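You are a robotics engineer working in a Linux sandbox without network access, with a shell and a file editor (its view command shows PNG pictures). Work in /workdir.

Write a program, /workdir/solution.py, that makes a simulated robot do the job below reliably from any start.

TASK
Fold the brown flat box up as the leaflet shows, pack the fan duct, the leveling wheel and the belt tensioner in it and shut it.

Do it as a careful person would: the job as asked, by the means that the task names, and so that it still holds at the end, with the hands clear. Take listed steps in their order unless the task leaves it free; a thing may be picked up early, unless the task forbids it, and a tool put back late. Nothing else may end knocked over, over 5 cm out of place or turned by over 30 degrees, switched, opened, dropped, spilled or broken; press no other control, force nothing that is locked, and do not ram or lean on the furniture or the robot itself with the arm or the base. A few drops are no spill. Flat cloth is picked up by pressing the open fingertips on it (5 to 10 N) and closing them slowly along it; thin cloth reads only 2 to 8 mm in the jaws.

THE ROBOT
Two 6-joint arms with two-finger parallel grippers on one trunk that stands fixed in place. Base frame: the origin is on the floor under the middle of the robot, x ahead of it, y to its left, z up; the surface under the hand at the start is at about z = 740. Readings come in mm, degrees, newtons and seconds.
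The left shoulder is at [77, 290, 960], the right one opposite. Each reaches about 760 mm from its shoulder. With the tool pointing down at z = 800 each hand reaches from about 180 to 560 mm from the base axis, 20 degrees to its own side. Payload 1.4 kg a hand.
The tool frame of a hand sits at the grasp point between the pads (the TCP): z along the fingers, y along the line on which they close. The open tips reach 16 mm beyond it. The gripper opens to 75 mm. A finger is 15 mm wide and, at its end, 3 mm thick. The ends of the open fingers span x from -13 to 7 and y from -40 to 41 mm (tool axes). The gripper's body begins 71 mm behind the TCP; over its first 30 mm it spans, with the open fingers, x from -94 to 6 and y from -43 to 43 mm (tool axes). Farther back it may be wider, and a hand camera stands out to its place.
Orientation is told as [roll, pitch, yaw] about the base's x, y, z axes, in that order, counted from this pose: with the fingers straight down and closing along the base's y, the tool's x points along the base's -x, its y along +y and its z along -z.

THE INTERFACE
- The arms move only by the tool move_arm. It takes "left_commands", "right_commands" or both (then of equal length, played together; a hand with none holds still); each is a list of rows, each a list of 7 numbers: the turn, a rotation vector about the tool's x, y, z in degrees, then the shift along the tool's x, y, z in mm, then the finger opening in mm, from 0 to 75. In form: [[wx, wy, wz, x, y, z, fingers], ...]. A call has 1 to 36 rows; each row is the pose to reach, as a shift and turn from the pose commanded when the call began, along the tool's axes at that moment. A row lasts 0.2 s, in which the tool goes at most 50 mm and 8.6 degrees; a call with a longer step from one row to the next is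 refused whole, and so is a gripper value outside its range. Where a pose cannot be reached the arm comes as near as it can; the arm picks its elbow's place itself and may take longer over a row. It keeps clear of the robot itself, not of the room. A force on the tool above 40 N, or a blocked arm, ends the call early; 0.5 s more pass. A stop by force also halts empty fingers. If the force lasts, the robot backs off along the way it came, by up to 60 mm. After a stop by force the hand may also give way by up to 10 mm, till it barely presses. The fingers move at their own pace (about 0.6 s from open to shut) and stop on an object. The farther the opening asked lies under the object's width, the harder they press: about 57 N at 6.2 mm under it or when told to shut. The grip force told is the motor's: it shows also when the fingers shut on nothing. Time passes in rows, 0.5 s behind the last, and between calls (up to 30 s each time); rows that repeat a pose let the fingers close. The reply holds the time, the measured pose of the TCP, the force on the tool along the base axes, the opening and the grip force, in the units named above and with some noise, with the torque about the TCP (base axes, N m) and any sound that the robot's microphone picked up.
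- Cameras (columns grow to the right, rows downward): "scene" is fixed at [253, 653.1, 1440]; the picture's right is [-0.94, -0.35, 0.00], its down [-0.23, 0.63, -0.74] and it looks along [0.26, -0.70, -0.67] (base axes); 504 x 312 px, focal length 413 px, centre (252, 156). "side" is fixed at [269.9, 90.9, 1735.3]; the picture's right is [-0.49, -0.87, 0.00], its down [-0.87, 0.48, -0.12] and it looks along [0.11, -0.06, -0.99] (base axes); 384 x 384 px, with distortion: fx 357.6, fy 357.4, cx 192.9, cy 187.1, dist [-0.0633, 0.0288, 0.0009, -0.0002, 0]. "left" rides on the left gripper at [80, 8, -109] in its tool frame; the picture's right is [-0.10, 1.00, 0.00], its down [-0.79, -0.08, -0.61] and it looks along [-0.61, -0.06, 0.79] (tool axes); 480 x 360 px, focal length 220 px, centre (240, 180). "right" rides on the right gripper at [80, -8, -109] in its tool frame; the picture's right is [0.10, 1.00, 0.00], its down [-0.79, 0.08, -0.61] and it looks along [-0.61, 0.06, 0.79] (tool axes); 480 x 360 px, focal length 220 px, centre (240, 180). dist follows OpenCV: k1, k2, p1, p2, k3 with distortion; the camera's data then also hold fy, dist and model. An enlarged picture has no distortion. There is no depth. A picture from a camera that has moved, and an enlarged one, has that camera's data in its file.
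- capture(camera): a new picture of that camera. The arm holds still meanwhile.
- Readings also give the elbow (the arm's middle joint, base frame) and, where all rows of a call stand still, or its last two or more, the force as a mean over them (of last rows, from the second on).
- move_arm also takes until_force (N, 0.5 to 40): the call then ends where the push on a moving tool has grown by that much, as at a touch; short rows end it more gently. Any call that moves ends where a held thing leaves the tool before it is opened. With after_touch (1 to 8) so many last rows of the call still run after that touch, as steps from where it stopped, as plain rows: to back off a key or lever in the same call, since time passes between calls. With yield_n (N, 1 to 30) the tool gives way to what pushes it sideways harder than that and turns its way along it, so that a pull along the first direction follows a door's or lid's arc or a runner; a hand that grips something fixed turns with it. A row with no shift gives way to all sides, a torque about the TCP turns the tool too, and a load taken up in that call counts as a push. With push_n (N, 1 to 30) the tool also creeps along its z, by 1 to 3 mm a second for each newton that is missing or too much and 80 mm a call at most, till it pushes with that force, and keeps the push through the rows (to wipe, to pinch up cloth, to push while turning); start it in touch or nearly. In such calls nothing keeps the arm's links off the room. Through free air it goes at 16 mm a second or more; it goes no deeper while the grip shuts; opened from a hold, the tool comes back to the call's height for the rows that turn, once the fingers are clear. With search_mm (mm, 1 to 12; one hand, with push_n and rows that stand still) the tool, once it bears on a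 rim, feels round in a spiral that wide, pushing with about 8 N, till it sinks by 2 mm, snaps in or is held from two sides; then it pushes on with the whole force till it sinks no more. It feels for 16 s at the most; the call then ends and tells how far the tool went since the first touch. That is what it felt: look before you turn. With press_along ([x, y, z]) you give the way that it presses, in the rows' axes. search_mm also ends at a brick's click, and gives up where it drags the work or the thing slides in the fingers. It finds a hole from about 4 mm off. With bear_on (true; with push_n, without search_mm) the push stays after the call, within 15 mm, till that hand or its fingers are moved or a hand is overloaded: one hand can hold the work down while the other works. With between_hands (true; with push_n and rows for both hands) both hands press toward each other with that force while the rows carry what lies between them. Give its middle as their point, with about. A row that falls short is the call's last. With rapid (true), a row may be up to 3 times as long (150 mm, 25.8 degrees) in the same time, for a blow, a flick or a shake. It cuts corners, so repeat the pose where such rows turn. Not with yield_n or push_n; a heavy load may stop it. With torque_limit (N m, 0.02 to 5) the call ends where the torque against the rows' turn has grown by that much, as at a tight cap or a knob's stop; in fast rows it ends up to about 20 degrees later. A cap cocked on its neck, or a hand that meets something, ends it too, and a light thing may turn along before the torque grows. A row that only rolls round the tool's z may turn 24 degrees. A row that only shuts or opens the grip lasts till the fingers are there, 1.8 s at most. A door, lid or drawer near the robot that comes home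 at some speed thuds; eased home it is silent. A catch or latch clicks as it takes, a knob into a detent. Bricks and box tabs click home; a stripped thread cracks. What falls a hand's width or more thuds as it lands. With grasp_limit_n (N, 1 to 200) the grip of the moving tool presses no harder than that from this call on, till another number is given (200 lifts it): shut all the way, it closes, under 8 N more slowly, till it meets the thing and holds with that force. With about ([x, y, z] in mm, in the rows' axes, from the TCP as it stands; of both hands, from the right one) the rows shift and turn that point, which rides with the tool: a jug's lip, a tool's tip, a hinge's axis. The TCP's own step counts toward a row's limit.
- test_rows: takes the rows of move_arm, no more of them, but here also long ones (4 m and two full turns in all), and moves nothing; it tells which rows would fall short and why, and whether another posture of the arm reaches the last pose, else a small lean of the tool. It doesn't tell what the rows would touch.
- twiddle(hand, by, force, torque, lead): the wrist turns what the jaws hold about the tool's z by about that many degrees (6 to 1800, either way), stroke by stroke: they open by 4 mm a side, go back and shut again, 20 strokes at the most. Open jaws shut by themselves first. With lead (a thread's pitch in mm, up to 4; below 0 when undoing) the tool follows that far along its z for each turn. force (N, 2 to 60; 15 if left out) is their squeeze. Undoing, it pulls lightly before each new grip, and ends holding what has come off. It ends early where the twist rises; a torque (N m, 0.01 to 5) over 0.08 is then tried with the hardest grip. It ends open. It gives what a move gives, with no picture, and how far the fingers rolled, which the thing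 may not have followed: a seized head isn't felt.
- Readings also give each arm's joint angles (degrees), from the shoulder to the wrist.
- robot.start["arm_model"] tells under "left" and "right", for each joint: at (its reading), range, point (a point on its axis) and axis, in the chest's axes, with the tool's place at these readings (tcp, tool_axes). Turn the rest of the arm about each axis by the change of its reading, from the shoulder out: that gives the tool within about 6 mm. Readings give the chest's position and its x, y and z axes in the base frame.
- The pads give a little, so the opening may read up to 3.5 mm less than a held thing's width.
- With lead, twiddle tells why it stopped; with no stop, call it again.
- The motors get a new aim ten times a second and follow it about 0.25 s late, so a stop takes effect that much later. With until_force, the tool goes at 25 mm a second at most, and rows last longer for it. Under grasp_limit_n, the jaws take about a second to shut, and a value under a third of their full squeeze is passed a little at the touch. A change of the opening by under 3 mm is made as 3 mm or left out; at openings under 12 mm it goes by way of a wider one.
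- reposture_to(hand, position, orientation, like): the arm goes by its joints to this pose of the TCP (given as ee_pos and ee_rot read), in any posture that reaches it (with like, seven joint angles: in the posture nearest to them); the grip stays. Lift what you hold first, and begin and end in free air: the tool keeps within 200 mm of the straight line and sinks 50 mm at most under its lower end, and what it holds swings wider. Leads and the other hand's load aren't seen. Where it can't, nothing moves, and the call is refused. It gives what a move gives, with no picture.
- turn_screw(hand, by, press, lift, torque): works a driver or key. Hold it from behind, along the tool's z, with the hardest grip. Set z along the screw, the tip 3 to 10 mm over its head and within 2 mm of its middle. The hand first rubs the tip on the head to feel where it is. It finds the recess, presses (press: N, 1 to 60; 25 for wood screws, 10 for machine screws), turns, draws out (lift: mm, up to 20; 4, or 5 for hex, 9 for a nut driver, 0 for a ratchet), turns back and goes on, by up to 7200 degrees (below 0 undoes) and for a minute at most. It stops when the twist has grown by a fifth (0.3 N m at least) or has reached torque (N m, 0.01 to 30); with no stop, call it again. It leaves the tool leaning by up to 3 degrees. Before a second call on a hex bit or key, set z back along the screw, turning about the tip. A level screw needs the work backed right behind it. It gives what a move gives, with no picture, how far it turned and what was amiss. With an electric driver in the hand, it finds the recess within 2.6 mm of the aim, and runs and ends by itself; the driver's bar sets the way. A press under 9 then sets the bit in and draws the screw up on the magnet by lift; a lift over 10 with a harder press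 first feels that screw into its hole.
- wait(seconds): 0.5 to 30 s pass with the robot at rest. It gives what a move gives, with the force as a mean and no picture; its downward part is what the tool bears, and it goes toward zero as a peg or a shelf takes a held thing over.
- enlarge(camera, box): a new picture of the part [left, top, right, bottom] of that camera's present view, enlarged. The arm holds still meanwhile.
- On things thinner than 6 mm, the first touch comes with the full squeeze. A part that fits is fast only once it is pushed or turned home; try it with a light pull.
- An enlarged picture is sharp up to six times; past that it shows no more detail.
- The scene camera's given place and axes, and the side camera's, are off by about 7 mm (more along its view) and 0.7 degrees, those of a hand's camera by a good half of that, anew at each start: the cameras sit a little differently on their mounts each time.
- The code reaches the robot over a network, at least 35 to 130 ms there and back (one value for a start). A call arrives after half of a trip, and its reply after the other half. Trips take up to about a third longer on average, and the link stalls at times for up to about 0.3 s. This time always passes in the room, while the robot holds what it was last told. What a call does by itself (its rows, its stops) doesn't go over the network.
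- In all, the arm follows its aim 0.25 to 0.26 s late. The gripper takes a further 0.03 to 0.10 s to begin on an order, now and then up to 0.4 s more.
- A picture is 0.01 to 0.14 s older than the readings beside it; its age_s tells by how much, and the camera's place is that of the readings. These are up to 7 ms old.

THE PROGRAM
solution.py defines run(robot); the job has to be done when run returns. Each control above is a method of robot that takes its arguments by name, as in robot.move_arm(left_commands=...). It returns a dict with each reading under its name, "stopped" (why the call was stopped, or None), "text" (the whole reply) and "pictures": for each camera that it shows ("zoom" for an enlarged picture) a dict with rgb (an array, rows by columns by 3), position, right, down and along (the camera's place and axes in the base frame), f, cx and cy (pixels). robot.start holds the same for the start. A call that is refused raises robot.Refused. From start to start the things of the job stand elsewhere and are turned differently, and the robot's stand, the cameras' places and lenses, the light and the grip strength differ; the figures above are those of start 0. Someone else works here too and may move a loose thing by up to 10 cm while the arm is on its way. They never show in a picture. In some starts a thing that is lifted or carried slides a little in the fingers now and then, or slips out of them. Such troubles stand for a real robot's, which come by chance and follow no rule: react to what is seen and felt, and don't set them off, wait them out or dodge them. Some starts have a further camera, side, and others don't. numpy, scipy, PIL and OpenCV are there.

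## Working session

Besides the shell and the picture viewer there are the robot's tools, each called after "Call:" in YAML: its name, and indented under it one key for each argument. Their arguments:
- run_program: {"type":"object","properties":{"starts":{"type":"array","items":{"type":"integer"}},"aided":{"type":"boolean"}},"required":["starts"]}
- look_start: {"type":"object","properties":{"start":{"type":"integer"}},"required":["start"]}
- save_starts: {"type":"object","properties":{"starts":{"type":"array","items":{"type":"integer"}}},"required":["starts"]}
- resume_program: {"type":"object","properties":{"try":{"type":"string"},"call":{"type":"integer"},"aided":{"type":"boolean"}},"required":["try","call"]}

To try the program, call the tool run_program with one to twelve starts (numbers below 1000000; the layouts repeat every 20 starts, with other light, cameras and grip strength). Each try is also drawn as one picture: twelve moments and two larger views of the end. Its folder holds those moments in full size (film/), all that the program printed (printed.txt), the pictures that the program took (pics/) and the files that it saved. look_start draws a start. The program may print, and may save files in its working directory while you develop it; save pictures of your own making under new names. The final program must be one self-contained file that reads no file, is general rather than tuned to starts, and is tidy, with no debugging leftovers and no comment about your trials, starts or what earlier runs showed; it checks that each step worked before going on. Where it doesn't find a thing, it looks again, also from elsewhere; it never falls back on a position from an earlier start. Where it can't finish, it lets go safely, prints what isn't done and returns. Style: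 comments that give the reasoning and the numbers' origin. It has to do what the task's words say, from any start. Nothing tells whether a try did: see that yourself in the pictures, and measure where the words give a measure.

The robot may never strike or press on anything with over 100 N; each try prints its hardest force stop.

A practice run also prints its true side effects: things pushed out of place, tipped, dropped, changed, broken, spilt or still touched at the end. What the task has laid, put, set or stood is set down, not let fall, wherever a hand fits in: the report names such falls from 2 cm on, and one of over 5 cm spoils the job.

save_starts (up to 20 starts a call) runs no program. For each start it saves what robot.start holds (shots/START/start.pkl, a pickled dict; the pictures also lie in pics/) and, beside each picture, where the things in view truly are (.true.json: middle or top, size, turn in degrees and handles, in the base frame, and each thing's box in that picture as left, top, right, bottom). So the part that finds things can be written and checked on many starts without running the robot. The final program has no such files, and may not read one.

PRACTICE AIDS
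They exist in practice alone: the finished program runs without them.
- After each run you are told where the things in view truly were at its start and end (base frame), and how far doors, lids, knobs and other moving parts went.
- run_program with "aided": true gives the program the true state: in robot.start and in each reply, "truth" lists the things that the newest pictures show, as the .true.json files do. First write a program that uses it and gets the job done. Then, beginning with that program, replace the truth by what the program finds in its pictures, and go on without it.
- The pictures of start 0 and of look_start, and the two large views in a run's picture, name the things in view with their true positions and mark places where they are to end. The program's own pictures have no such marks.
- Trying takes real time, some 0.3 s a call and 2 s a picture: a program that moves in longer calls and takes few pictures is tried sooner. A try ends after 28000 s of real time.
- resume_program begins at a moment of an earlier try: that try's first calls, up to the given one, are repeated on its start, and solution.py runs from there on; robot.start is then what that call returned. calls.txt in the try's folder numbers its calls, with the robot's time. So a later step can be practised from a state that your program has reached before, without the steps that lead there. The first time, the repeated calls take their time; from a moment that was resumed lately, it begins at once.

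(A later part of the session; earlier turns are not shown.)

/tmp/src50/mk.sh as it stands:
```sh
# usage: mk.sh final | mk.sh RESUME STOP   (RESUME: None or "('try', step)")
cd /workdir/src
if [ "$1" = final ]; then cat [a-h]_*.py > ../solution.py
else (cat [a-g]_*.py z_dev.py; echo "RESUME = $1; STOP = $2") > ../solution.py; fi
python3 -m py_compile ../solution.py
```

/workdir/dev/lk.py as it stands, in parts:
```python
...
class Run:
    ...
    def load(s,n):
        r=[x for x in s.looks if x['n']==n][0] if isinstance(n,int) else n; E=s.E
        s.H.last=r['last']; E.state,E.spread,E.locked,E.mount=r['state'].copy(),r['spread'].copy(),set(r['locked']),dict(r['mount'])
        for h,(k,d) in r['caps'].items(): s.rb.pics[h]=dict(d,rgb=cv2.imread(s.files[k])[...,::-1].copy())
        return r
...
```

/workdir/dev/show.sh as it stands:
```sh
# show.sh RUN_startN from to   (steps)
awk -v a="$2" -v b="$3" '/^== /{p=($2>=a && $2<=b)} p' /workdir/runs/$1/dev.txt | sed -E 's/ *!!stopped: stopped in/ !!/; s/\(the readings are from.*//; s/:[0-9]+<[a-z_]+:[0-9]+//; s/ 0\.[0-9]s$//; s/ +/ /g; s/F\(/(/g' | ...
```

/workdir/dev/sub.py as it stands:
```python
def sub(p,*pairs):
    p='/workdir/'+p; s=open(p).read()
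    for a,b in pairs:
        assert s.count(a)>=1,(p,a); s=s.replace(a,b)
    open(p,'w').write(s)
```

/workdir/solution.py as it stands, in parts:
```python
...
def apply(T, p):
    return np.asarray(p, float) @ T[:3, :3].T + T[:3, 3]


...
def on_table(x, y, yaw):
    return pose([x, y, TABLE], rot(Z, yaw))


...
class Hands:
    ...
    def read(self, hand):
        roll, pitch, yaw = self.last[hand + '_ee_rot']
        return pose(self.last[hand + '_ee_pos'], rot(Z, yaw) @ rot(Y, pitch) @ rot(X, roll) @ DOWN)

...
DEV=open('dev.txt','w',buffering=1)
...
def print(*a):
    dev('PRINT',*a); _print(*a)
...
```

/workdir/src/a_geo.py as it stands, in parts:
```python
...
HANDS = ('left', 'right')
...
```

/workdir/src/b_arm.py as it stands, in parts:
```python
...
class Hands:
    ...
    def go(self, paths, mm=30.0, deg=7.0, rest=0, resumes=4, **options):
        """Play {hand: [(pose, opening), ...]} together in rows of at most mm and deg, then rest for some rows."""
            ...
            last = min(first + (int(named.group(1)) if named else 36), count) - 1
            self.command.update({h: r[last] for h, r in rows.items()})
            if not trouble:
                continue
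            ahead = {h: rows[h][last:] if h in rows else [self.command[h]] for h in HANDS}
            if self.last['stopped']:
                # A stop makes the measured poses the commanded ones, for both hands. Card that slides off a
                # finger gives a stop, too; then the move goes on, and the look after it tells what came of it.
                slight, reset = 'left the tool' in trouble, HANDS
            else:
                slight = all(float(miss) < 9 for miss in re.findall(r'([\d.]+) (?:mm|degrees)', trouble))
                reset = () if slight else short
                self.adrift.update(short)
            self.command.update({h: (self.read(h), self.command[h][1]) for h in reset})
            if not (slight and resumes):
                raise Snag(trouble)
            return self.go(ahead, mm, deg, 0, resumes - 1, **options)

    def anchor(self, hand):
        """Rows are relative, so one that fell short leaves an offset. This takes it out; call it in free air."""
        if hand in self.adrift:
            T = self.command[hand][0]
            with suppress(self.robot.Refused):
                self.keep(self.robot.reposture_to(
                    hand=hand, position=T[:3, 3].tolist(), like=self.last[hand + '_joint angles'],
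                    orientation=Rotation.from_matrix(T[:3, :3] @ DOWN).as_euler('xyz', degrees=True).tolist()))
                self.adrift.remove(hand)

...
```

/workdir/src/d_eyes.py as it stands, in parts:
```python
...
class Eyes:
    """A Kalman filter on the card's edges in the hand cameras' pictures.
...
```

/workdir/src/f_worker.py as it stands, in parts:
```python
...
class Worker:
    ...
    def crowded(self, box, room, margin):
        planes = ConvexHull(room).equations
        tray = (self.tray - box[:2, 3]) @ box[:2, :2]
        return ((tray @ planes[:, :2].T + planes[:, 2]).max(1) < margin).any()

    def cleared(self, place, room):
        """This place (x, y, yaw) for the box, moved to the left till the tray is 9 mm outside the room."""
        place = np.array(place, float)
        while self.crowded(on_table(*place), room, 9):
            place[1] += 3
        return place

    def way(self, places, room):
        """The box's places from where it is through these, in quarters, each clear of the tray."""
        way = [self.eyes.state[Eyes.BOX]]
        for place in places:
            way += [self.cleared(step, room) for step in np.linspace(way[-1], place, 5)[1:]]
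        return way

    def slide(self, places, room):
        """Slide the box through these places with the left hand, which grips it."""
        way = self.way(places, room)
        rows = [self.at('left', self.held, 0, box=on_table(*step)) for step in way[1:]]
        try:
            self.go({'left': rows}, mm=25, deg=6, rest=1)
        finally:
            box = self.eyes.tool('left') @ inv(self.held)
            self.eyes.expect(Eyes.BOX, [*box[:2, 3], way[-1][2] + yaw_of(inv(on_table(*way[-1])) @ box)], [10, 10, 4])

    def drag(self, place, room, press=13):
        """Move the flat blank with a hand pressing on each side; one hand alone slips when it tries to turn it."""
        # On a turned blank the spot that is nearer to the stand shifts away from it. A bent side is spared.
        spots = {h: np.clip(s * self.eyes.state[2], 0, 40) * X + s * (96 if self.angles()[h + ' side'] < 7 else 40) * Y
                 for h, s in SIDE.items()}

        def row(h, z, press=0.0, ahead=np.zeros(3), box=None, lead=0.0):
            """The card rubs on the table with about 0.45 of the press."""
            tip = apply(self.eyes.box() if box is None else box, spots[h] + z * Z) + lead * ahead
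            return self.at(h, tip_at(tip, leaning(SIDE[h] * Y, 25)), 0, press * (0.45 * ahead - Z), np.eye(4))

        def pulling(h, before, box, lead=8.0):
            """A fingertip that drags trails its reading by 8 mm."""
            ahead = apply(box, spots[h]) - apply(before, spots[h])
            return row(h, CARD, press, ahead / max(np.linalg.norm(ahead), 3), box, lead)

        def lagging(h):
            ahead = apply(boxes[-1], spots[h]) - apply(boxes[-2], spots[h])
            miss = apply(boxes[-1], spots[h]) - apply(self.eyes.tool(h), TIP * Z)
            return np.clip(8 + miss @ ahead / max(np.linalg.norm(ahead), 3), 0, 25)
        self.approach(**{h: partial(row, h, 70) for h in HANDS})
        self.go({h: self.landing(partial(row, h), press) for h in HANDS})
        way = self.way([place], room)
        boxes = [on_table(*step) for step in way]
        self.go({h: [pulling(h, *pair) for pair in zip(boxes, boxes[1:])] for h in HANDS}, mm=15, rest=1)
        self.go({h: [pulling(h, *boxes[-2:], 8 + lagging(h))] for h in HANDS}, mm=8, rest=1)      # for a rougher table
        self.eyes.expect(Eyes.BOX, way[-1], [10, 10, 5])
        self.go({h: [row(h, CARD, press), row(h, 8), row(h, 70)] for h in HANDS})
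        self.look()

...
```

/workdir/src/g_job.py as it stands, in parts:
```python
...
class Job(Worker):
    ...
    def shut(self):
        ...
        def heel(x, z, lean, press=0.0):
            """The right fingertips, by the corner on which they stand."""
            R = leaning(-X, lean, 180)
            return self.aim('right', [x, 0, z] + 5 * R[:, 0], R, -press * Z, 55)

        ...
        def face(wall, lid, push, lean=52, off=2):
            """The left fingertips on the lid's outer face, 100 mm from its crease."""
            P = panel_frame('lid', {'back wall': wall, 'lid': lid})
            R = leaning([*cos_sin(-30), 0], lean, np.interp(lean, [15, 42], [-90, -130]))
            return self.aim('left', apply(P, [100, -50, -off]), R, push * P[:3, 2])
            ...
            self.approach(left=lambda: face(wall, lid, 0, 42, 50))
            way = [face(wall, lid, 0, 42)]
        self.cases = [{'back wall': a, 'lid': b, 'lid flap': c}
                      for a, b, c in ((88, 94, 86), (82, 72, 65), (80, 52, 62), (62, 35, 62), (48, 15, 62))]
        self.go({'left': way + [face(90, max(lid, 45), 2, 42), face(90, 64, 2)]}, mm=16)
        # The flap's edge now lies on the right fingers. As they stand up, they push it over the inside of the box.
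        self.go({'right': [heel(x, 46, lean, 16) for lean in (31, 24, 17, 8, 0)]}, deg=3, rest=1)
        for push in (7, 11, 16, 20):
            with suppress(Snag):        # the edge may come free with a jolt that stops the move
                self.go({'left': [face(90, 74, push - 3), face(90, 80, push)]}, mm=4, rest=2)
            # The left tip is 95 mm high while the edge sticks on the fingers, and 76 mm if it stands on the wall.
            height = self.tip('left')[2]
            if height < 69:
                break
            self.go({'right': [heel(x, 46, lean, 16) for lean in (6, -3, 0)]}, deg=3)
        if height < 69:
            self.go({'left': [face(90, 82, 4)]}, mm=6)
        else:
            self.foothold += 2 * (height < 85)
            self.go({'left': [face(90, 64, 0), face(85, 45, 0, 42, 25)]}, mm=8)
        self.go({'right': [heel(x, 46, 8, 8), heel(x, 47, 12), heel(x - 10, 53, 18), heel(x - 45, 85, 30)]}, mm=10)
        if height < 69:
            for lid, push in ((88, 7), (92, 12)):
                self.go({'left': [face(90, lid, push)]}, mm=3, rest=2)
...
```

```bash
cd /workdir; python3 - <<'E'
import pickle,glob,numpy as np
np.set_printoptions(precision=0,suppress=True,linewidth=200)
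exec(open('/workdir/solution.py').read().split('# ================================================================ DEV ONLY')[0])
for d in sorted(glob.glob('runs/07[12]_start*')):
    try: ck=pickle.load(open(d+'/ck_5.pkl','rb'))
    except Exception as e: continue
    t=[t for n,t in ck['spy']['things'].items() if 'tray' in n][0]
    T=on_table(*t['centre'][:2],t['yaw']); s=np.array(t['size'])/2
    C=apply(T,[[a*s[0],b*s[1],0] for a in(1,-1) for b in (1,-1)])[:,:2]
    C=C[np.argsort(-C[:,1])][:2]
    P=ck['j']['tray']
    q=(P-T[:2,3])@T[:2,:2]
    print(d[5:],t['size'],[ (c.round(), round(np.linalg.norm(P-c,axis=1).min())) for c in C], 'ymax %.0f/%.0f'%(P[:,1].max(),C[0,1]), q.min(0),q.max(0), 'boxerr',(ck['E']['state'][:2]-ck['spy']['box'][:2,3]))
E
```

```text
071_start22 [130.0, 260.0, 9.0] [(array([626.,  73.]), 9), (array([387., -29.]), 8)] ymax 70/73 [ -85. -137.] [ 68. 134.] boxerr [2. 6.]
071_start29 [130.0, 260.0, 9.0] [(array([551., -84.]), 13), (array([ 314., -189.]), 5)] ymax -96/-84 [ -67. -130.] [ 72. 133.] boxerr [0. 3.]
071_start33 [130.0, 260.0, 9.0] [(array([338., -29.]), 4), (array([ 584., -114.]), 20)] ymax -33/-29 [ -69. -132.] [ 73. 133.] boxerr [-0.  2.]
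071_start36 [130.0, 260.0, 9.0] [(array([559.,  30.]), 99), (array([307., -33.]), 6)] ymax 9/30 [ -74. -136.] [ 69. 135.] boxerr [-1.  3.]
071_start38 [130.0, 260.0, 9.0] [(array([336.,  33.]), 5), (array([596.,  29.]), 94)] ymax 39/33 [ -72. -134.] [ 73. 131.] boxerr [1. 4.]
071_start52 [130.0, 260.0, 9.0] [(array([ 343., -103.]), 4), (array([ 601., -139.]), 9)] ymax -97/-103 [ -72. -132.] [ 70. 128.] boxerr [1. 4.]
071_start55 [130.0, 260.0, 9.0] [(array([314., -20.]), 4), (array([ 557., -113.]), 8)] ymax -17/-20 [ -73. -133.] [ 67. 134.] boxerr [5. 5.]
071_start91 [130.0, 260.0, 9.0] [(array([575.,  71.]), 13), (array([316.,  53.]), 6)] ymax 67/71 [ -69. -134.] [ 78. 134.] boxerr [1. 1.]
072_start21 [130.0, 260.0, 9.0] [(array([329., -23.]), 14), (array([ 570., -120.]), 4)] ymax -36/-23 [ -61. -124.] [ 78. 144.] boxerr [ 3. -3.]
072_start23 [130.0, 260.0, 9.0] [(array([282., -66.]), 4), (array([541., -89.]), 12)] ymax -63/-66 [ -69. -131.] [ 72. 133.] boxerr [3. 2.]
072_start24 [130.0, 260.0, 9.0] [(array([612., -82.]), 9), (array([352., -86.]), 2)] ymax -74/-82 [ -76. -131.] [ 66. 130.] boxerr [1. 5.]
072_start25 [130.0, 260.0, 9.0] [(array([297., -30.]), 10), (array([549., -93.]), 9)] ymax -35/-30 [ -65. -128.] [ 71. 135.] boxerr [3. 0.]
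072_start27 [130.0, 260.0, 9.0] [(array([628., -50.]), 3), (array([370., -77.]), 8)] ymax -52/-50 [ -65. -134.] [ 74. 132.] boxerr [-1. -1.]
072_start28 [130.0, 260.0, 9.0] [(array([398., -42.]), 6), (array([658., -51.]), 8)] ymax -39/-42 [ -68. -134.] [ 71. 128.] boxerr [-2.  4.]
072_start30 [130.0, 260.0, 9.0] [(array([ 392., -106.]), 6), (array([ 648., -152.]), 16)] ymax -112/-106 [ -63. -139.] [ 75. 122.] boxerr [-3. -2.]
072_start37 [130.0, 260.0, 9.0] [(array([427., -21.]), 6), (array([ 668., -118.]), 53)] ymax -27/-21 [ -62. -136.] [ 70. 135.] boxerr [1. 3.]
072_start39 [130.0, 260.0, 9.0] [(array([312., -35.]), 4), (array([571., -58.]), 74)] ymax -35/-35 [ -67. -137.] [ 70. 127.] boxerr [-2.  4.]
072_start46 [130.0, 260.0, 9.0] [(array([527., -26.]), 59), (array([271., -72.]), 3)] ymax -40/-26 [ -69. -131.] [ 69. 126.] boxerr [1. 3.]
072_start54 [130.0, 260.0, 9.0] [(array([ 279., -119.]), 6), (array([ 538., -137.]), 10)] ymax -119/-119 [ -68. -134.] [ 72. 128.] boxerr [0. 1.]
072_start80 [130.0, 260.0, 9.0] [(array([529., -61.]), 7), (array([ 273., -107.]), 1)] ymax -66/-61 [ -72. -132.] [ 73. 124.] boxerr [-1.  2.]
```

```bash
cd /workdir; python3 - <<'E'
exec(open('dev/sub.py').read())
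sub('src/f_worker.py',
('''    def cleared(self, place, room):
        """This place (x, y, yaw) for the box, moved to the left till the tray is 9 mm outside the room."""
        place = np.array(place, float)
        while self.crowded(on_table(*place), room, 9):
''','''    def cleared(self, place, room, spare=0.0):
        """This place (x, y, yaw) for the box, moved to the left till the tray is 9 mm outside the room, or more."""
        place = np.array(place, float)
        while self.crowded(on_table(*place), room, 9 + spare):
'''),
('''    def way(self, places, room):
        """The box's places from where it is through these, in quarters, each clear of the tray."""
        way = [self.eyes.state[Eyes.BOX]]
        for place in places:
            way += [self.cleared(step, room) for step in np.linspace(way[-1], place, 5)[1:]]
        return way
''','''    def way(self, places, room, count, spare=0.0):
        """The box's places from where it is, in count steps to each of these, with room to spare between them."""
        way = [self.eyes.state[Eyes.BOX]]
        for place in places:
            way += [self.cleared(way[-1] + s * (place - way[-1]), room, spare * np.sin(np.pi * s))
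                    for s in np.linspace(0, 1, count + 1)[1:]]
        return way
'''),
('''        way = self.way(places, room)
        rows =''','''        # A corner that swings past the tray would hook it and take it along, and the tray is seen up to 13 mm off.
        swing = abs(places[-1][2] - self.eyes.state[2])
        way = self.way(places, room, 4 + int(swing / len(places) / 8), min(swing, 20))
        rows ='''),
('''        way = self.way([place], room)''','''        way = self.way([place], room, 4)'''))
E
sh dev/show.sh 072_start28 7 8 200 | head -70
```

```text
== 7 fold the left front ear in (call 105)
106 176 travel L(25 25 70) g0 (-0 0 -0) R(-111 115 72) g0 (1 -1 1) 
108 LOOK lr [sc 269 n 285 sh 0.86 su 2] at(377 159 84) err(3 3 0)
109 180 ear_in:1251 L(27 24 1) g0 (0 -1 14) R(-110 106 12) g0 (-1 0 1) 
110 183 steer R(-81 59 21) g0 (-2 1 -3) | LFE 62 LS 81
111 184 steer R(-50 45 29) g0 (-6 4 1) | LFE 117 LS 76
112 185 steer R(-37 48 20) g0 (-3 2 0) | LFE 132
113 189 ear_in:1254 L(27 25 1) g0 (0 -1 13) R(-37 47 20) g0 (-2 1 1) | box(379 156 84 0)
114 191 ear_in:1258 L(25 26 69) g0 (0 1 -2) R(-54 37 71) g0 (1 0 -1) | LFE 75 LS 73
116 LOOK lr [sc 220 n 207 sh 0.90 su 2] at(378 159 84) err(3 2 0) LS 73/73 LFE 73/75
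== 8 start the front wall (call 116)
117 197 travel L(25 26 69) g0 (-0 -0 -0) R(-144 0 72) g50 (-4 3 -1) 
119 LOOK lr [sc 267 n 251 sh 0.91 su 2] at(378 159 84) err(2 2 0)
120 201 start_front:1286 L(28 26 -0) g0 (-1 -2 21) R(-142 -0 2) g50 (0 -2 4) 
121 203 start_front:1288 L(26 26 0) g0 (5 -1 22) R(-125 -0 3) g51 (-19 5 2) 
122 206 steer R(-122 -1 26) g51 (-11 -2 0) | IW 9 WT 10 FW 5
123 207 steer R(-126 2 38) g50 (-1 0 -2) !! row 2 (right hand): the arm was blocked (hand on something outside); the commanded pose is now the measured one | IW -1 WT 3 FW -1
PRINT start the front wall: stopped in row 2 (right hand): the arm was blocked (hand on something outside); the commanded pose is now the measured one
124 209 let_go:918 L(47 27 48) g20 (1 -3 -2) | box(379 158 84 0)
125 210 let_go:918 R(-114 -0 90) g70 (-3 2 -1) 
126 212 travel R(-329 15 185) g73 (3 -5 2) 
127 214 travel L(-2 43 216) g75 (-1 -2 -1) 
129 LOOK lr [sc 402 n 378 sh 0.93 su 5] at(378 160 84) err(2 1 0) FW -3/0 WT 11/3 IW -3/-1
130 216 travel L(24 23 66) g0 (1 2 2) R(-135 -4 75) g50 (-5 3 1) 
132 LOOK lr [sc 237 n 222 sh 0.90 su 1] at(378 160 84) err(2 2 0) WT 9/3
133 220 start_front:1286 L(30 23 -1) g0 (-0 1 26) R(-130 -6 5) g50 (-1 -0 4) 
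134 223 start_front:1288 L(27 24 -0) g0 (3 -1 25) R(-37 -10 30) g50 (3 -3 0) | RFE 84 RS 71
135 225 steer R(-28 -11 61) g50 (0 0 -1) | box(379 157 84 0) RFE 74
136 228 start_front:1297 L(27 24 -0) g0 (4 -2 25) R(-28 -11 61) g50 (1 -0 -1) 
137 231 start_front:1298 L(26 25 63) g0 (0 1 -1) R(-136 -1 69) g50 (1 1 -2) 
139 LOOK lr [sc 240 n 227 sh 0.90 su 4] at(377 159 84) err(2 2 0) FW -4/-0 WT 11/3 IW -2/-2
PRINT start the front wall: not yet
140 232 travel L(26 25 63) g0 (1 -0 -0) R(-136 -1 70) g50 (0 -0 -1) 
142 LOOK lr [sc 234 n 224 sh 0.90 su 1] at(377 159 84) err(2 2 0) WT 9/3
143 236 start_front:1286 L(28 24 -1) g0 (0 1 25) R(-131 -4 4) g50 (1 -1 5) 
144 239 start_front:1288 L(27 24 -1) g0 (6 1 23) R(-38 -9 28) g50 (-7 5 0) | RFE 80 RS 69
145 241 steer R(-29 -11 61) g50 (0 0 -3) | RFE 74
146 244 start_front:1297 L(27 24 -1) g0 (5 0 25) R(-28 -11 63) g50 (-2 1 -1) 
147 247 start_front:1298 L(24 26 64) g0 (-0 0 -2) R(-136 -1 69) g50 (1 1 -0) 
149 LOOK lr [sc 241 n 231 sh 0.91 su 3] at(377 158 84) err(1 2 0) FW -4/-0 WT 11/3 IW -2/-2
PRINT start the front wall: not yet
150 248 travel L(25 25 64) g0 (1 -1 -0) R(-135 -1 68) g50 (-0 -1 0) 
152 LOOK lr [sc 240 n 229 sh 0.91 su 0] at(377 158 84) err(1 2 0) WT 10/3
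153 252 start_front:1286 L(29 24 -1) g0 (-2 -1 25) R(-131 -3 4) g50 (-1 1 4) 
154 254 start_front:1288 L(26 24 -1) g0 (5 1 24) R(-37 -10 29) g50 (5 -3 -2) | RFE 80 RS 67
155 257 steer R(-28 -11 61) g50 (-1 0 -0) | RFE 74
156 260 start_front:1297 L(26 24 -1) g0 (4 -1 23) R(-28 -11 61) g50 (-1 0 -0) 
157 262 start_front:1298 L(25 25 66) g0 (0 -3 -2) R(-136 -0 68) g50 (0 1 -0) 
159 LOOK lr [sc 238 n 233 sh 0.90 su 3] at(377 158 84) err(1 2 0) FW -4/-0 WT 11/3 IW -2/-2
PRINT start the front wall: not yet
160 264 travel L(25 24 65) g0 (-0 -1 -0) R(-136 -0 68) g50 (0 0 -1) 
162 LOOK lr [sc 243 n 235 sh 0.90 su 1] at(377 159 84) err(1 2 0) WT 9/3
163 268 start_front:1286 L(28 23 -1) g0 (0 -0 24) R(-132 -3 4) g50 (-1 2 4) 
164 270 start_front:1288 L(26 23 -1) g0 (6 -2 25) R(-36 -10 29) g50 (2 -1 0) | RFE 81
165 272 steer R(-29 -11 60) g50 (-5 4 -1) | box(379 156 84 0) RFE 74 RS 65
166 275 start_front:1297 L(26 23 -1) g0 (4 -0 24) R(-29 -11 61) g50 (-0 -0 -0) 
167 278 start_front:1298 L(25 25 63) g0 (0 -1 -1) R(-136 -1 70) g50 (-1 -2 -4) 
169 LOOK lr [sc 235 n 227 sh 0.90 su 3] at(377 158 84) err(2 3 0) FW -4/-0 WT 11/3 IW -2/-2
PRINT start the front wall: not yet
170 279 travel L(26 25 64) g0 (0 -1 -0) R(-136 -3 72) g50 (-5 6 -0) 
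172 LOOK lr [sc 244 n 231 sh 0.91 su 1] at(377 158 84) err(2 3 0) WT 10/3
173 283 start_front:1286 L(29 22 -1) g0 (-0 -0 24) R(-130 -5 4) g50 (-1 1 5) 
174 286 start_front:1288 L(26 24 -1) g0 (5 -2 26) R(-37 -11 29) g50 (-4 2 0) | RFE 81
175 288 steer R(-29 -12 61) g50 (-1 -0 -1) | RFE 74
176 291 start_front:1297 L(26 23 -0) g0 (3 -2 23) R(-29 -12 62) g50 (-1 -0 -1) 
177 294 start_front:1298 L(25 25 65) g0 (-0 1 -3) R(-136 -1 69) g50 (0 1 -1) 
179 LOOK lr [sc 250 n 235 sh 0.92 su 3] at(377 158 84) err(2 3 0) FW -4/-0 WT 11/3 IW -2/-2
PRINT start the front wall: not yet
180 295 travel L(25 24 65) g0 (1 -5 -2) R(-136 -1 69) g50 (-2 2 -1) 
182 LOOK lr [sc 244 n 233 sh 0.90 su 0] at(377 158 84) err(2 2 0) WT 9/3
```

```bash
cd /workdir; cat src/d_eyes.py
```

```text
# ---------------------------------------------------------------- seeing the box

SLOTS = [[(-63.5, y), (-58.5, y), (-58.5, y + 35), (-63.5, y + 35)] for y in (27, -62)]
BROWN = 0.45            # log(red/blue) of the card, over that of the table, under any light


def solid(points):
    """The planes (outward normal, offset) of the convex body round these points."""
    return np.unique(ConvexHull(points).equations.round(6), axis=0)


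def block(x, y, z):
    return [(a, b, c) for a in x for b in y for c in z]


def hand_solids(gap, margin):
    """Fingers, body, camera and wrist in the tool frame, grown by a margin."""
    fingers = [block((-5, 7), (s * gap / 2, s * (gap / 2 + 3)), (TIP,))
               + block((-50, 7), (s * gap / 2, s * (gap / 2 + 9)), (-14,))
               + block((-95, 7), (s * gap / 2, s * (gap / 2 + 28)), (-58, -72)) for s in (1, -1)]
    rest = [block((-95, 7), (-52, 52), (-66, -135)), block((0, 100), (-30, 30), (-89, -135)),
            block((-86, -2), (-42, 42), (-135, -290))]
    return [solid(part) - [0, 0, 0, margin] for part in fingers + rest]


def moved(planes, T):
    return planes @ inv(T)


def cast(eye, rays, solids):
    """For each ray and solid, how far along the ray it is met (inf where it is missed)."""
    planes = np.vstack(solids)
    firsts = np.cumsum([0] + [len(s) for s in solids[:-1]])
    slope = rays @ planes[:, :3].T + 1e-9
    t = -(planes[:, :3] @ eye + planes[:, 3]) / slope
    enter = np.maximum.reduceat(np.where(slope < 0, t, 0), firsts, axis=1)
    leave = np.minimum.reduceat(np.where(slope > 0, t, np.inf), firsts, axis=1)
    return np.where(enter < leave, enter, np.inf)


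def rim_points():
    """Rows of (panel, x, y, outward x, outward y) every 5 mm along all outlines of the blank."""
    rows = []
    outlines = [(k, PANELS[name][3], 1) for k, name in enumerate(PANELS)] + [(0, slot, -1) for slot in SLOTS]
    for k, outline, outward in outlines:
        corners = np.array(outline, float)
        outward *= np.sign(cv2.contourArea(np.float32(corners), True))
        for a, b in zip(corners, np.roll(corners, -1, 0)):
            n = int(round(np.linalg.norm(b - a) / 5 - 0.2))
            along = unit(b - a)
            rows += [(k, *(a + (b - a) * (i + 0.5) / n), outward * along[1], -outward * along[0]) for i in range(n)]
    return np.array(rows)


RIM = rim_points()
RIM_PANEL = RIM[:, 0].astype(int)
SOLIDS = [solid([(x, y, z) for x, y in PANELS[name][3] for z in (0, CARD)]) for name in PANELS]


def rim_at(angles, inset=0):
    """The rim points, so many mm in from the edges, in the box frame."""
    motions = np.array(list(folded(angles).values()))[RIM_PANEL]
    return (motions[:, :3, :2] @ (RIM[:, 1:3] - inset * RIM[:, 3:])[..., None])[..., 0] + motions[:, :3, 3]


def hangs_on(name, crease):
    return name is not None and (name == crease or hangs_on(PANELS[name][0], crease))


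HANGS = np.array([[hangs_on(name, crease) for crease in CREASES] for name in PANELS])


def camera_pose(data):
    return pose(data['position'], frame(data['along'], data['right']))


def table_colour(data):
    """The table's log colour. It fills most of a first picture, and no large thing there is richer in blue."""
    pixels = np.log(cv2.blur(data['rgb'], (5, 5)).reshape(-1, 3) + 6.0)
    return np.median(pixels[pixels[:, 2] > np.percentile(pixels[:, 2], 70)], axis=0)


class Picture:
    """A hand camera's picture in log colours over the table's, and how the hands stood when it was taken."""

    def __init__(self, data, hand, hands, mount, white):
        self.hand, self.rgb = hand, data['rgb']
        self.f, self.centre = data['f'], np.array([data['cx'], data['cy']]) - 0.5
        self.readings = {h: (camera_pose(data) @ inv(mount) if h == hand else hands.read(h),
                             hands.arm[h].sway(hands.joints(h))) for h in HANDS}
        self.level = np.log(cv2.GaussianBlur(np.float32(self.rgb), (0, 0), 0.6) + 6) - np.float32(white)
        self.light = self.level[..., 1]
        self.brown = self.level[..., 0] - self.level[..., 2]
        balanced = cv2.GaussianBlur(np.exp(self.level), (0, 0), 0.7)
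        hue, self.saturation, _ = cv2.split(cv2.cvtColor(balanced, cv2.COLOR_RGB2HSV))
        self.hue = (hue + 60) % 360 - 60
        self.solids = {h: hand_solids(hands.gap(h), 3 if h == hand else 12) for h in HANDS}
        del self.solids[hand][3:]       # a camera sees neither itself nor its wrist

    def project(self, camera, points):
        p = apply(inv(camera), points)
        return self.centre + self.f * p[..., :2] / np.maximum(p[..., 2:], 1), p[..., 2]

    def rays(self, camera, pixels):
        """Directions through the pixels, of unit length along the camera's axis."""
        return np.c_[(pixels - self.centre) / self.f, np.ones(len(pixels))] @ camera[:3, :3].T

    def ground(self, camera, pixels, height):
        """The points at this height over the table that the pixels show."""
        rays = self.rays(camera, pixels)
        return camera[:3, 3] + rays * (TABLE + height - camera[2, 3]) / np.minimum(rays[:, 2:], -0.01)

    def holds(self, pixels, margin):
        return ((pixels > margin) & (pixels < np.array(self.light.shape[::-1]) - 1 - margin)).all(-1)


def steps_along(image, pixels, normals, reach):
    """By how much the image falls, from 2 pixels before to 2 pixels after, at each half pixel of each normal."""
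    way = np.arange(-reach, reach + 0.25, 0.5)[None, :, None] * normals[:, None]
    profiles = sum(cv2.remap(image, np.float32((pixels + aside * normals[:, ::-1] * [1, -1])[:, None] + way), None,
                             cv2.INTER_LINEAR, borderMode=cv2.BORDER_REPLICATE) for aside in (-2, 0, 2))
    kernel = np.float32([[1, 1, 1, 1, 0, -1, -1, -1, -1]]) / 12
    return cv2.filter2D(profiles, -1, kernel, borderType=cv2.BORDER_REPLICATE)


def edge_offsets(picture, pixels, normals, outline, reach):
    """How far along each normal the nearest fitting edge lies (inf: none within reach).

    The card's outline is a fall in brown; an edge in front of more card is only a change of light.
    """
    if not len(pixels):
        return np.zeros(0)
    brown = steps_along(picture.brown, pixels, normals, reach + 3) / (0.4 * BROWN)
    light = np.abs(steps_along(picture.light, pixels, normals, reach + 3)) / 0.15
    strength = np.where(outline[:, None], brown, light)
    before, here, after = strength[:, 5:-7], strength[:, 6:-6], strength[:, 7:-5]
    places = np.arange(-reach, reach + 0.25, 0.5) + (after - before) / np.maximum(2 * here - before - after, 1e-6) / 4
    places[(here < 1) | (here < before) | (here <= after)] = np.inf
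    return places[np.arange(len(places)), np.abs(places).argmin(1)]


def renewed(belief, indices, values, doubts):
    """A belief (state, covariance) in which these entries start afresh."""
    state, spread = belief[0].copy(), belief[1].copy()
    state[indices] = values
    spread[indices] = spread[:, indices] = 0
    spread[indices, indices] = np.square(doubts)
    return state, spread


Fit = namedtuple('Fit', 'score flaws found share surprise belief')


class Eyes:
    """A Kalman filter on the card's edges in the hand cameras' pictures.

    Its state is the box's place (x, y, yaw), the angle of each crease, and for each hand the errors by which
    it truly lies off its readings (see Arm.sway). So a look also tells how to put a finger where it is meant.
    """
    BOX = np.arange(3)
    ANGLE = {name: 3 + k for k, name in enumerate(CREASES)}
    ERROR = {h: 3 + len(CREASES) + 15 * i + np.arange(15) for i, h in enumerate(HANDS)}

    def __init__(self, robot, hands):
        self.robot, self.hands = robot, hands
        self.state = np.zeros(self.ERROR['right'][-1] + 1)
        self.spread = np.diag(np.r_[[0.3] * (3 + len(CREASES)), [1, 1, 1.5, 4, 3, 3, 10, 8, 5, *[0.5] * 6] * 2] ** 2)
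        self.locked, self.pictures = set(), []
        first = robot.start['pictures']
        self.white = {h: table_colour(first[h]) for h in HANDS}
        self.given_mount = {h: inv(hands.read(h)) @ camera_pose(first[h]) for h in HANDS}
        self.mount = dict(self.given_mount)
        for h in HANDS:
            # Where the hands start, their errors all but cancel at the TCP (to some 4 mm).
            own, shift = np.ix_(self.ERROR[h], self.ERROR[h]), hands.arm[h].sway(hands.joints(h))[:3]
            self.spread[own] = np.linalg.inv(np.linalg.inv(self.spread[own]) + shift.T @ shift / 4 ** 2)

    def box(self):
        return on_table(*self.state[self.BOX])

    def angles(self):
        return {name: self.state[k] for name, k in self.ANGLE.items()}

    def expect(self, indices, values, doubts):
        self.state, self.spread = renewed((self.state, self.spread), indices, values, doubts)

    def lock(self, angles):
        """These creases keep these angles from now on."""
        self.expect([self.ANGLE[name] for name in angles], list(angles.values()), 1)
        self.locked = set(angles)

    def true(self, hand, reading, state):
        T, sway = reading
        error = sway @ state[self.ERROR[hand]]
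        return pose(T[:3, 3] + error[:3], turn(error[3:]) @ T[:3, :3])

    def tool(self, hand):
        """Where the tool truly is."""
        return self.true(hand, (self.hands.read(hand), self.hands.arm[hand].sway(self.hands.joints(hand))), self.state)

    def reading_for(self, hand, T):
        """What the arm must read for the tool to be truly at T."""
        arm, reading = self.hands.arm[hand], T
        for _ in range(2):
            error = arm.sway(arm.posture(reading)) @ self.state[self.ERROR[hand]]
            reading = pose(T[:3, 3] - error[:3], turn(-error[3:]) @ T[:3, :3])
        return reading

    def camera(self, picture, state):
        return self.true(picture.hand, picture.readings[picture.hand], state) @ self.mount[picture.hand]

    def hands_in(self, picture, state):
        return [moved(s, self.true(h, picture.readings[h], state)) for h in HANDS for s in picture.solids[h]]

    def snap(self, *hands):
        self.pictures = [Picture(self.robot.capture(camera=h)['pictures'][h], h, self.hands, self.given_mount[h],
                                 self.white[h]) for h in hands]
        return self.pictures

    def calibrate(self, pictures):
        """Shift a camera on its mount so that the wide open fingertips lie where it shows them.

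        This needs a bright background, so each pixel is the brightest of several views. Tells whether it had one.
        """
        picture, green = pictures[0], np.max([p.rgb[..., 1] for p in pictures], axis=0)
        mount, tips, seen = self.given_mount[picture.hand], np.array([[6, s * 39.4, 15.5] for s in (1, -1)]), []
        for left, top in np.int32(picture.project(mount, tips)[0]) - 25:
            window = cv2.resize(green[top:top + 50, left:left + 50], None, fx=4, fy=4, interpolation=cv2.INTER_CUBIC)
            dark = window < np.mean(np.percentile(window, (3, 60)))
            labels = cv2.connectedComponents(np.uint8(dark))[1]
            rows, columns = np.nonzero(labels == np.argmax(np.bincount(labels[-1], dark[-1])))
            if np.ptp(columns[rows < rows.min() + 20]) > 44:        # 5 pixels from its end a finger is 8 wide
                return False
            seen.append([left + (columns[rows < rows.min() + 8].mean() + 0.5) / 4 - 0.5, top + rows.min() / 4 - 0.5])

        def misfit(shift):
            return np.r_[(picture.project(pose(shift) @ mount, tips)[0] - seen).ravel(), shift / 8]
        found = least_squares(misfit, np.zeros(3))
        if found.cost < 5:
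            self.mount[picture.hand] = pose(found.x) @ mount
        return found.cost < 5

    def edges(self, picture, state):
        """The card's edges that the picture should show.

        Gives their pixels and normals, whether they are outline, and how each entry of the state shifts them.
        """
        box, camera = on_table(*state[self.BOX]), self.camera(picture, state)
        motions = np.array([box @ M for M in folded({name: state[k] for name, k in self.ANGLE.items()}).values()])
        M = motions[RIM_PANEL]
        middle = (M[:, :3, :2] @ RIM[:, 1:3, None])[..., 0] + M[:, :3, 3] + M[:, :3, 2] * CARD / 2
        pixels, depth = picture.project(camera, middle)
        keep = picture.holds(pixels, 5) & (depth > 30)
        rim, panel, M, middle = RIM[keep], RIM_PANEL[keep], M[keep], middle[keep]
        outward = (M[:, :3, :2] @ rim[:, 3:, None])[..., 0]
        # The plane through the eye and the edge; its normal points off the card.
        across = np.cross(middle - camera[:3, 3], np.cross(M[:, :3, 2], outward))
        across *= np.sign(np.sum(across * outward, 1, keepdims=True) + 1e-9)
        across /= np.linalg.norm(across @ camera[:3, :2], axis=1, keepdims=True)
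        normals = across @ camera[:3, :2]
        # Of the card's two faces, the one that stands out farther makes the edge.
        points = middle + M[:, :3, 2] * CARD / 2 * np.sign(np.sum(across * M[:, :3, 2], 1, keepdims=True))
        pixels, depth = picture.project(camera, points)
        card = [moved(s, T) for s, T in zip(SOLIDS, motions)]
        met = cast(camera[:3, 3], picture.rays(camera, pixels + 2.5 * normals), card + self.hands_in(picture, state))
        met[np.arange(len(panel)), panel] = np.inf
        behind = met[:, :len(card)].min(1) - depth
        keep = np.isinf(met[:, len(card):]).all(1) & (behind > 10)
        panel, points, across = panel[keep], points[keep], across[keep] * picture.f / depth[keep, None]

        def twist(T):
            return np.radians(np.cross(points - T[:3, 3], across))
        slopes = np.zeros((len(points), len(state)))
        slopes[:, self.BOX] = np.c_[across[:, :2], twist(box)[:, 2]]
        for k, name in enumerate(CREASES):
            C = motions[k + 1] @ CREASE_FRAME[name]
            slopes[:, self.ANGLE[name]] = HANGS[panel, k] * (twist(C) @ -C[:3, 1])
        reading = picture.readings[picture.hand]
        tool = self.true(picture.hand, reading, state)
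        slopes[:, self.ERROR[picture.hand]] = -np.c_[across, twist(tool)] @ reading[1]
        return pixels[keep], normals[keep], np.isinf(behind[keep]), slopes

    def fit(self, pictures, belief):
        """Gauss-Newton steps from a belief, with a narrowing search (pixels) for the edges."""
        state, prior = belief[0], np.linalg.inv(belief[1])
        for reach in (30, 24, 18, 12, 8, 6, 4, 3, 3):
            weight, pull, hits, kinds = prior.copy(), prior @ (belief[0] - state), [], []
            for picture in pictures:
                pixels, normals, outline, slopes = self.edges(picture, state)
                off = np.minimum(edge_offsets(picture, pixels, normals, outline, reach), 999)
                # Inner edges are easily mistaken for one another, so they count little and only at the end.
                trust = np.where(outline, 1, 0.25 * (reach <= 4)) / (3 + reach ** 2 / 10)
                w = trust / (1 + (2.5 * off / reach) ** 2) ** 2
                weight += (slopes.T * w) @ slopes
                pull += slopes.T @ (w * off)
                hits, kinds = np.r_[hits, np.abs(off) < 2], np.r_[kinds, outline]
            state = state + np.linalg.solve(weight, pull)
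        surprise = (state - belief[0]) @ prior @ (state - belief[0])
        score = np.sum(np.where(kinds, 2 * hits - 1, 0.75 * hits - 0.25)) - surprise / 4
        flaws = np.sum(np.where(hits, -0.3, np.where(kinds, 1, 0.4))) + surprise / 2
        found = hits @ kinds
        return Fit(score, flaws, found, found / max(kinds.sum(), 1), surprise, (state, np.linalg.inv(weight)))

    def best_fit(self, pictures, belief, cases):
        """The fit of the case with the fewest flaws. The first case is the likeliest, so it has a start of five."""
        fits = [self.fit(pictures, renewed(belief, [self.ANGLE[name] for name in case], list(case.values()), 8))
                for case in cases]
        return min(fits, key=lambda fit: fit.flaws - 5 * (fit is fits[0]))

    def search(self, pictures, angles, mm, deg):
        """The places within mm and deg of the last where most card falls on brown and least on the table."""
        spots = rim_at(angles, 8)[::6]
        steps = np.arange(-mm, mm + 1, 12)
        grid = np.array([(*(self.state[:2] + [a, b]), TABLE) for a in steps for b in steps])
        yaws = self.state[2] + np.arange(-deg, deg, 6)
        votes = np.zeros((len(yaws), len(grid)))
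        for picture in pictures:
            card = (picture.brown > BROWN / 2) & (picture.light > -1.2)
            ballot = np.pad(np.where(card, 1, np.where(picture.light > -0.5, -3, 0)), 1)
            camera = self.camera(picture, self.state)
            for k, yaw in enumerate(yaws):
                pixels = picture.project(camera, grid[:, None] + spots @ rot(Z, yaw).T)[0] + 1.5
                column, row = np.clip(pixels, 0, np.array(ballot.shape[::-1]) - 1).astype(int).transpose(2, 0, 1)
                votes[k] += ballot[row, column].sum(1)
        places = []
        for _ in range(4):
            k, i = np.unravel_index(votes.argmax(), votes.shape)
            places.append([*grid[i, :2], yaws[k]])
            alike = np.abs((yaws - yaws[k] + 180) % 360 - 180) < deg / 4
            votes[np.ix_(alike, np.linalg.norm(grid - grid[i], axis=1) < mm / 3)] = -np.inf
        return places

    def look(self, hands, cases=({},), slack=1.0, stray=(132, 48)):
        """Take pictures and bring the state up to date; tells whether they show the box.

        cases are the angles that the creases just worked on may have, the likeliest first. slack is how far
        (mm) the box may have slid under the hands, and stray how far (mm, degrees) it is sought if it is gone.
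        """
        pictures = self.snap(*hands)
        drift = np.zeros(len(self.state))
        drift[self.BOX] = slack, slack, slack / 2.5
        for name, k in self.ANGLE.items():
            drift[k] = 0 if name in self.locked else 0.2 + 0.015 * abs(self.state[k])     # folded card creeps
        for h in hands:
            # The errors at the tool come of play and load, and half of them are new at each pose.
            passing = self.ERROR[h][9:]
            self.state[passing] /= 2
            self.spread[passing] /= 2
            self.spread[:, passing] /= 2
            drift[passing] = np.repeat([2.2, 0.45], 3) * (1 + np.linalg.norm(self.hands.last[h + '_force']) / 15)
        self.spread += np.diag(drift ** 2)
        belief = self.state, self.spread
        best = self.best_fit(pictures, belief, cases)
        if best.share < 0.75 or best.found < 25 or best.surprise > 40:
            places = [self.state[self.BOX]] + self.search(pictures, {**self.angles(), **cases[0]}, *stray)
            others = [self.best_fit(pictures, renewed(belief, self.BOX, place, [15, 15, 6]), cases) for place in places]
            other = max(others, key=lambda fit: fit.score)
            best = other if other.score > best.score + 5 else best
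        if best.share < 0.6 or best.found < 25:
            return False
        self.state, self.spread = best.belief
        return True
```

```bash
cd /workdir; python3 - <<'E'
exec(open('dev/sub.py').read())
sub('src/b_arm.py',
('''                slight, reset = 'left the tool' in trouble, HANDS
            else:
                slight = all(float(miss) < 9 for miss in re.findall(r'([\\d.]+) (?:mm|degrees)', trouble))
                reset = () if slight else short
                self.adrift.update(short)
''','''                slight, reset = 'left the tool' in trouble, HANDS
            else:
                slight = all(float(miss) < 9 for miss in re.findall(r'([\\d.]+) (?:mm|degrees)', trouble))
                reset = () if slight else short
            self.adrift.update(short, reset)
'''),
('''        """Rows are relative, so one that fell short leaves an offset. This takes it out; call it in free air."""''',
 '''        """Rows are relative, so a stop or a row that fell short leaves an offset. In free air, this takes it out."""'''))
sub('src/g_job.py',
('''            with suppress(Snag):        # the edge may come free with a jolt that stops the move
                self.go({'left': [face(90, 74, push - 3), face(90, 80, push)]}, mm=4, rest=2)
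''','''            with suppress(Snag):        # the edge may come free with a jolt that stops the move
                self.go({'left': [face(90, 74, push - 3), face(90, 80, push)]}, mm=4, rest=2)
'''),
('''            self.go({'right': [heel(x, 46, lean, 16) for lean in (6, -3, 0)]}, deg=3)
''','''            with suppress(Snag):
                self.go({'right': [heel(x, 46, lean, 16) for lean in (6, -3, 0)]}, deg=3)
'''))
E
sh dev/show.sh 072_start37 18 18 220 | head -50; sh src/mk.sh "('072_start28', 8)" 10
```

```text
== 18 shut the lid (call 263)
264 510 travel R(-59 3 87) g54 (0 -3 -0) 
265 LOOK r [sc 101 n 93 sh 0.94 su 1] at(375 141 109) err(1 -2 0)
266 513 shut:1610 R(-63 5 45) g54 (-1 1 17) 
267 LOOK r [sc 101 n 105 sh 0.96 su 3] at(374 140 109) err(-0 -1 0)
268 516 travel L(237 -53 125) g0 (0 -0 1) 
269 LOOK l [sc 139 n 125 sh 0.96 su 0] at(374 141 109) err(0 -1 0)
270 522 shut:1627 L(-15 -53 90) g0 (5 5 4) | box(374 140 109 1) LID 63 RBE 90
271 526 shut:1629 R(-60 3 49) g54 (-2 3 17) | box(374 140 109 0) LF 99 IW 89 LID 60
272 530 shut:1632 L(-15 -53 91) g0 (11 -1 17) | box(374 139 109 1) WT 92 IW 87
273 531 shut:1637 R(-60 -0 60) g54 (-2 5 1) !! row 3 (left hand): the force on the tool passed its limit at 40 N 
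PRINT shut the lid: stopped in row 3 (left hand): the force on the tool passed its limit at 40 N 
274 532 let_go:918 L(14 -74 101) g20 (0 5 0) | box(374 144 109 0) LF 91 LID 85 duct(332 155 752 109 0) wheel(398 180 752 36 0) tensioner(379 127 752 108 0)
275 534 let_go:918 R(-64 4 99) g74 (-4 8 -1) 
276 537 travel R(-276 142 192) g74 (0 -5 1) | BW 86 LBE 89
277 540 travel L(11 37 217) g75 (2 2 -2) 
279 LOOK lr [sc 486 n 452 sh 0.98 su 4] at(375 145 109) err(1 -1 -0) WT 84/93 IW 94/86 BW 87/86 LID 85/85 LF 86/91 LBE 82/89
280 544 travel L(289 -13 214) g75 (-2 1 -1) 
281 548 travel R(-64 2 79) g54 (-0 2 0) 
282 LOOK r [sc 147 n 154 sh 0.93 su 2] at(374 145 109) err(1 -1 -0) WT 84/93 IW 94/86
283 552 shut:1610 R(-62 2 42) g54 (-2 1 20) | box(374 145 109 0) wheel(398 182 752 37 0)
284 LOOK r [sc 140 n 138 sh 0.97 su 2] at(374 145 109) err(0 -0 -0) WT 84/93 IW 94/86
285 555 travel L(-23 -54 106) g0 (2 6 1) 
286 LOOK l [sc 101 n 104 sh 0.97 su 1] at(375 146 109) err(0 -1 0) WT 84/93 IW 94/86
287 557 shut:1627 L(-22 -53 80) g0 (1 9 1) | LF 88 LID 90 duct(332 157 752 110 0)
288 561 shut:1629 R(-62 -3 48) g54 (-3 4 21) 
289 564 shut:1632 L(-28 -57 44) g0 (1 -1 2) | LF 84 LID 96
290 565 shut:1639 L(-30 -56 45) g0 (0 -2 1) 
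291 570 shut:1643 R(-106 3 74) g54 (1 3 -1) 
292 572 shut:1646 L(-30 -56 43) g0 (1 0 7) 
293 575 shut:1646 L(-29 -56 41) g0 (1 0 13) | BW 88
294 579 shut:1647 L(-29 -56 41) g0 (1 -0 14) R(-106 4 74) g54 (0 -1 -1) 
295 584 shut:1648 L(-21 -52 91) g0 (-1 1 -0) 
296 585 shut:1649 L(-20 -51 160) g0 (-2 -6 -2) 
297 588 travel R(-283 142 194) g73 (2 -4 -0) 
298 592 travel L(0 108 130) g74 (-2 -2 0) 
299 595 shut:1653 L(0 108 130) g74 (-1 -0 0) 
301 LOOK lr [sc 339 n 345 sh 0.99 su 2] at(376 146 109) err(-0 -2 0) WT 84/93 IW 94/86 BW 87/87 LID 92/96 LF 86/84 LBE 82/89
PRINT The box is folded, packed and shut.
302 599 travel L(288 -12 215) g74 (-1 2 -1) 
303 602 
END {'IW': 86, 'WT': 93, 'FW': 89, 'LFE': 90, 'LS': 90, 'RFE': 90, 'RS': 91, 'BW': 87, 'LBE': 89, 'RBE': 89, 'LW': 94, 'RW': 91, 'LID': 96, 'LF': 84}
```

Call:
resume_program:
  try: "072_start28"
  call: 116
  aided: true

```text
start 28: the program ran to its end; ended at 314 s after 64 calls; force stops 0; side effects: none; picture: runs/073_start28/film.png
truly, at the start (base frame, mm): brown flat box middle [449.0, 145.0, 741.0], turned -70.0 degrees; fan duct middle [446.0, -108.0, 753.0], turned -86.0 degrees; brown flat box inside top [451.0, 145.0, 743.0], turned -70.0 degrees; leveling wheel middle [526.0, -111.0, 753.0], turned -92.0 degrees; belt tensioner middle [606.0, -114.0, 753.0], turned -100.0 degrees; brown flat box inner wall middle [320.0, 99.0, 741.0], turned to 0.0 degrees (shut 90.0, open 0.0); brown flat box wall top middle [343.0, 107.0, 741.0], turned to -0.0 degrees (shut 90.0, open 0.0); brown flat box front wall middle [366.0, 115.0, 741.0], turned to -0.0 degrees (shut 90.0, open 0.0); brown flat box left front ear middle [330.0, 212.0, 741.0], turned to -0.0 degrees (shut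 90.0, open 0.0); brown flat box left side middle [415.0, 242.0, 741.0], turned to 0.0 degrees (shut 90.0, open 0.0); brown flat box right front ear middle [399.0, 18.0, 741.0], turned to -0.0 degrees (shut 90.0, open 0.0); brown flat box right side middle [484.0, 48.0, 741.0], turned to 0.0 degrees (shut 90.0, open 0.0); brown flat box back wall middle [533.0, 174.0, 741.0], turned to -0.0 degrees (shut 90.0, open 0.0); brown flat box left back ear middle [497.0, 271.0, 741.0], turned to 0.0 degrees (shut 90.0, open 0.0); spares tray middle [526.0, -111.0, 744.0], turned -92.0 degrees; brown flat box right back ear middle [566.0, 77.0, 741.0], turned to 0.0 degrees (shut 90.0, open 0.0)
truly, at the end (base frame, mm): brown flat box middle [378.0, 155.0, 741.0], turned -6.0 degrees; fan duct middle [446.0, -108.0, 753.0], turned -86.0 degrees; brown flat box inside top [378.0, 157.0, 743.0], turned -6.0 degrees; leveling wheel middle [526.0, -111.0, 753.0], turned -92.0 degrees; belt tensioner middle [606.0, -114.0, 753.0], turned -100.0 degrees; brown flat box left lid wing middle [304.0, 338.0, 748.0], turned to 1.2 degrees (shut 90.0, open 0.0); brown flat box lid flap middle [405.0, 403.0, 752.0], turned to -0.0 degrees (shut 90.0, open 0.0); brown flat box lid middle [397.0, 325.0, 748.0], turned to -0.7 degrees (shut 90.0, open 0.0); brown flat box left back ear middle [328.0, 227.0, 763.0], turned to 83.5 degrees (shut 90.0, open 0.0); spares tray middle [526.0, -111.0, 744.0], turned -92.0 degrees; brown flat box back wall middle [387.0, 243.0, 743.0], turned to 4.0 degrees (shut 90.0, open 0.0); brown flat box wall top middle [370.0, 92.0, 785.0], turned to 89.6 degrees (shut 90.0, open 0.0); brown flat box right lid wing middle [489.0, 317.0, 748.0], turned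 to 1.2 degrees (shut 90.0, open 0.0); brown flat box front wall middle [370.0, 89.0, 763.0], turned to 89.3 degrees (shut 90.0, open 0.0); brown flat box left front ear middle [316.0, 98.0, 763.0], turned to 89.5 degrees (shut 90.0, open 0.0); brown flat box inner wall middle [371.0, 96.0, 763.0], turned to 89.4 degrees (shut 90.0, open 0.0)
truly, parts that move: brown flat box inner wall turns from 90 (shut) to 0 (open) degrees: 0 at the start, -8.4 to 108.1 on the way, 89.4 at the end; brown flat box wall top turns from 90 (shut) to 0 (open) degrees: -0 at the start, -0 to 97.3 on the way, 89.6 at the end; brown flat box front wall turns from 90 (shut) to 0 (open) degrees: -0 at the start, -0.1 to 91.8 on the way, 89.3 at the end; brown flat box left front ear turns from 90 (shut) to 0 (open) degrees: -0 at the start, -10.5 to 131.9 on the way, 89.5 at the end; brown flat box left side turns from 90 (shut) to 0 (open) degrees: 0 at the start, -0.1 to 139.4 on the way, 89.2 at the end; brown flat box right front ear turns from 90 (shut) to 0 (open) degrees: -0 at the start, -10.5 to 130.5 on the way, 89.5 at the end; brown flat box right side turns from 90 (shut) to 0 (open) degrees: 0 at the start, 0 to 139.4 on the way, 89.2 at the end; brown flat box back wall turns from 90 (shut) to 0 (open) degrees: -0 at the start, -0 to 19.1 on the way, 4 at the end
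```

```bash
cd /workdir; sh dev/show.sh 073_start28 8 8 200 | head -50
```

```text
== 8 start the front wall (call 116)
117 197 travel L(25 26 69) g0 (1 1 -1) R(-144 0 72) g50 (-7 6 -0) 
119 LOOK lr [sc 265 n 249 sh 0.91 su 2] at(378 159 84) err(3 2 0)
120 201 start_front:1289 L(27 26 -1) g0 (-0 -1 22) R(-142 -0 2) g50 (1 0 5) 
121 203 start_front:1291 L(26 26 -0) g0 (5 0 22) R(-125 -1 4) g51 (-5 -8 2) 
122 206 steer R(-121 -1 27) g51 (-18 5 2) | IW 10 WT 11 FW 5
123 206 steer R(-116 -1 37) g51 (-11 0 3) | box(379 157 84 0) IW 15 WT 17 FW 7
124 207 steer R(-77 -1 55) g50 (-2 -2 1) | FW -0 WT 81
125 210 start_front:1300 L(26 26 -0) g0 (4 -0 22) R(-40 -5 62) g50 (-1 0 -0) | box(379 156 84 0) WT 44 IW 1
126 213 start_front:1301 L(24 26 70) g0 (1 -1 -1) R(-145 1 67) g50 (3 -3 -2) 
128 LOOK lr [sc 254 n 239 sh 0.91 su 3] at(377 160 84) err(3 3 0) FW 3/1 WT 28/44 IW 14/1
```

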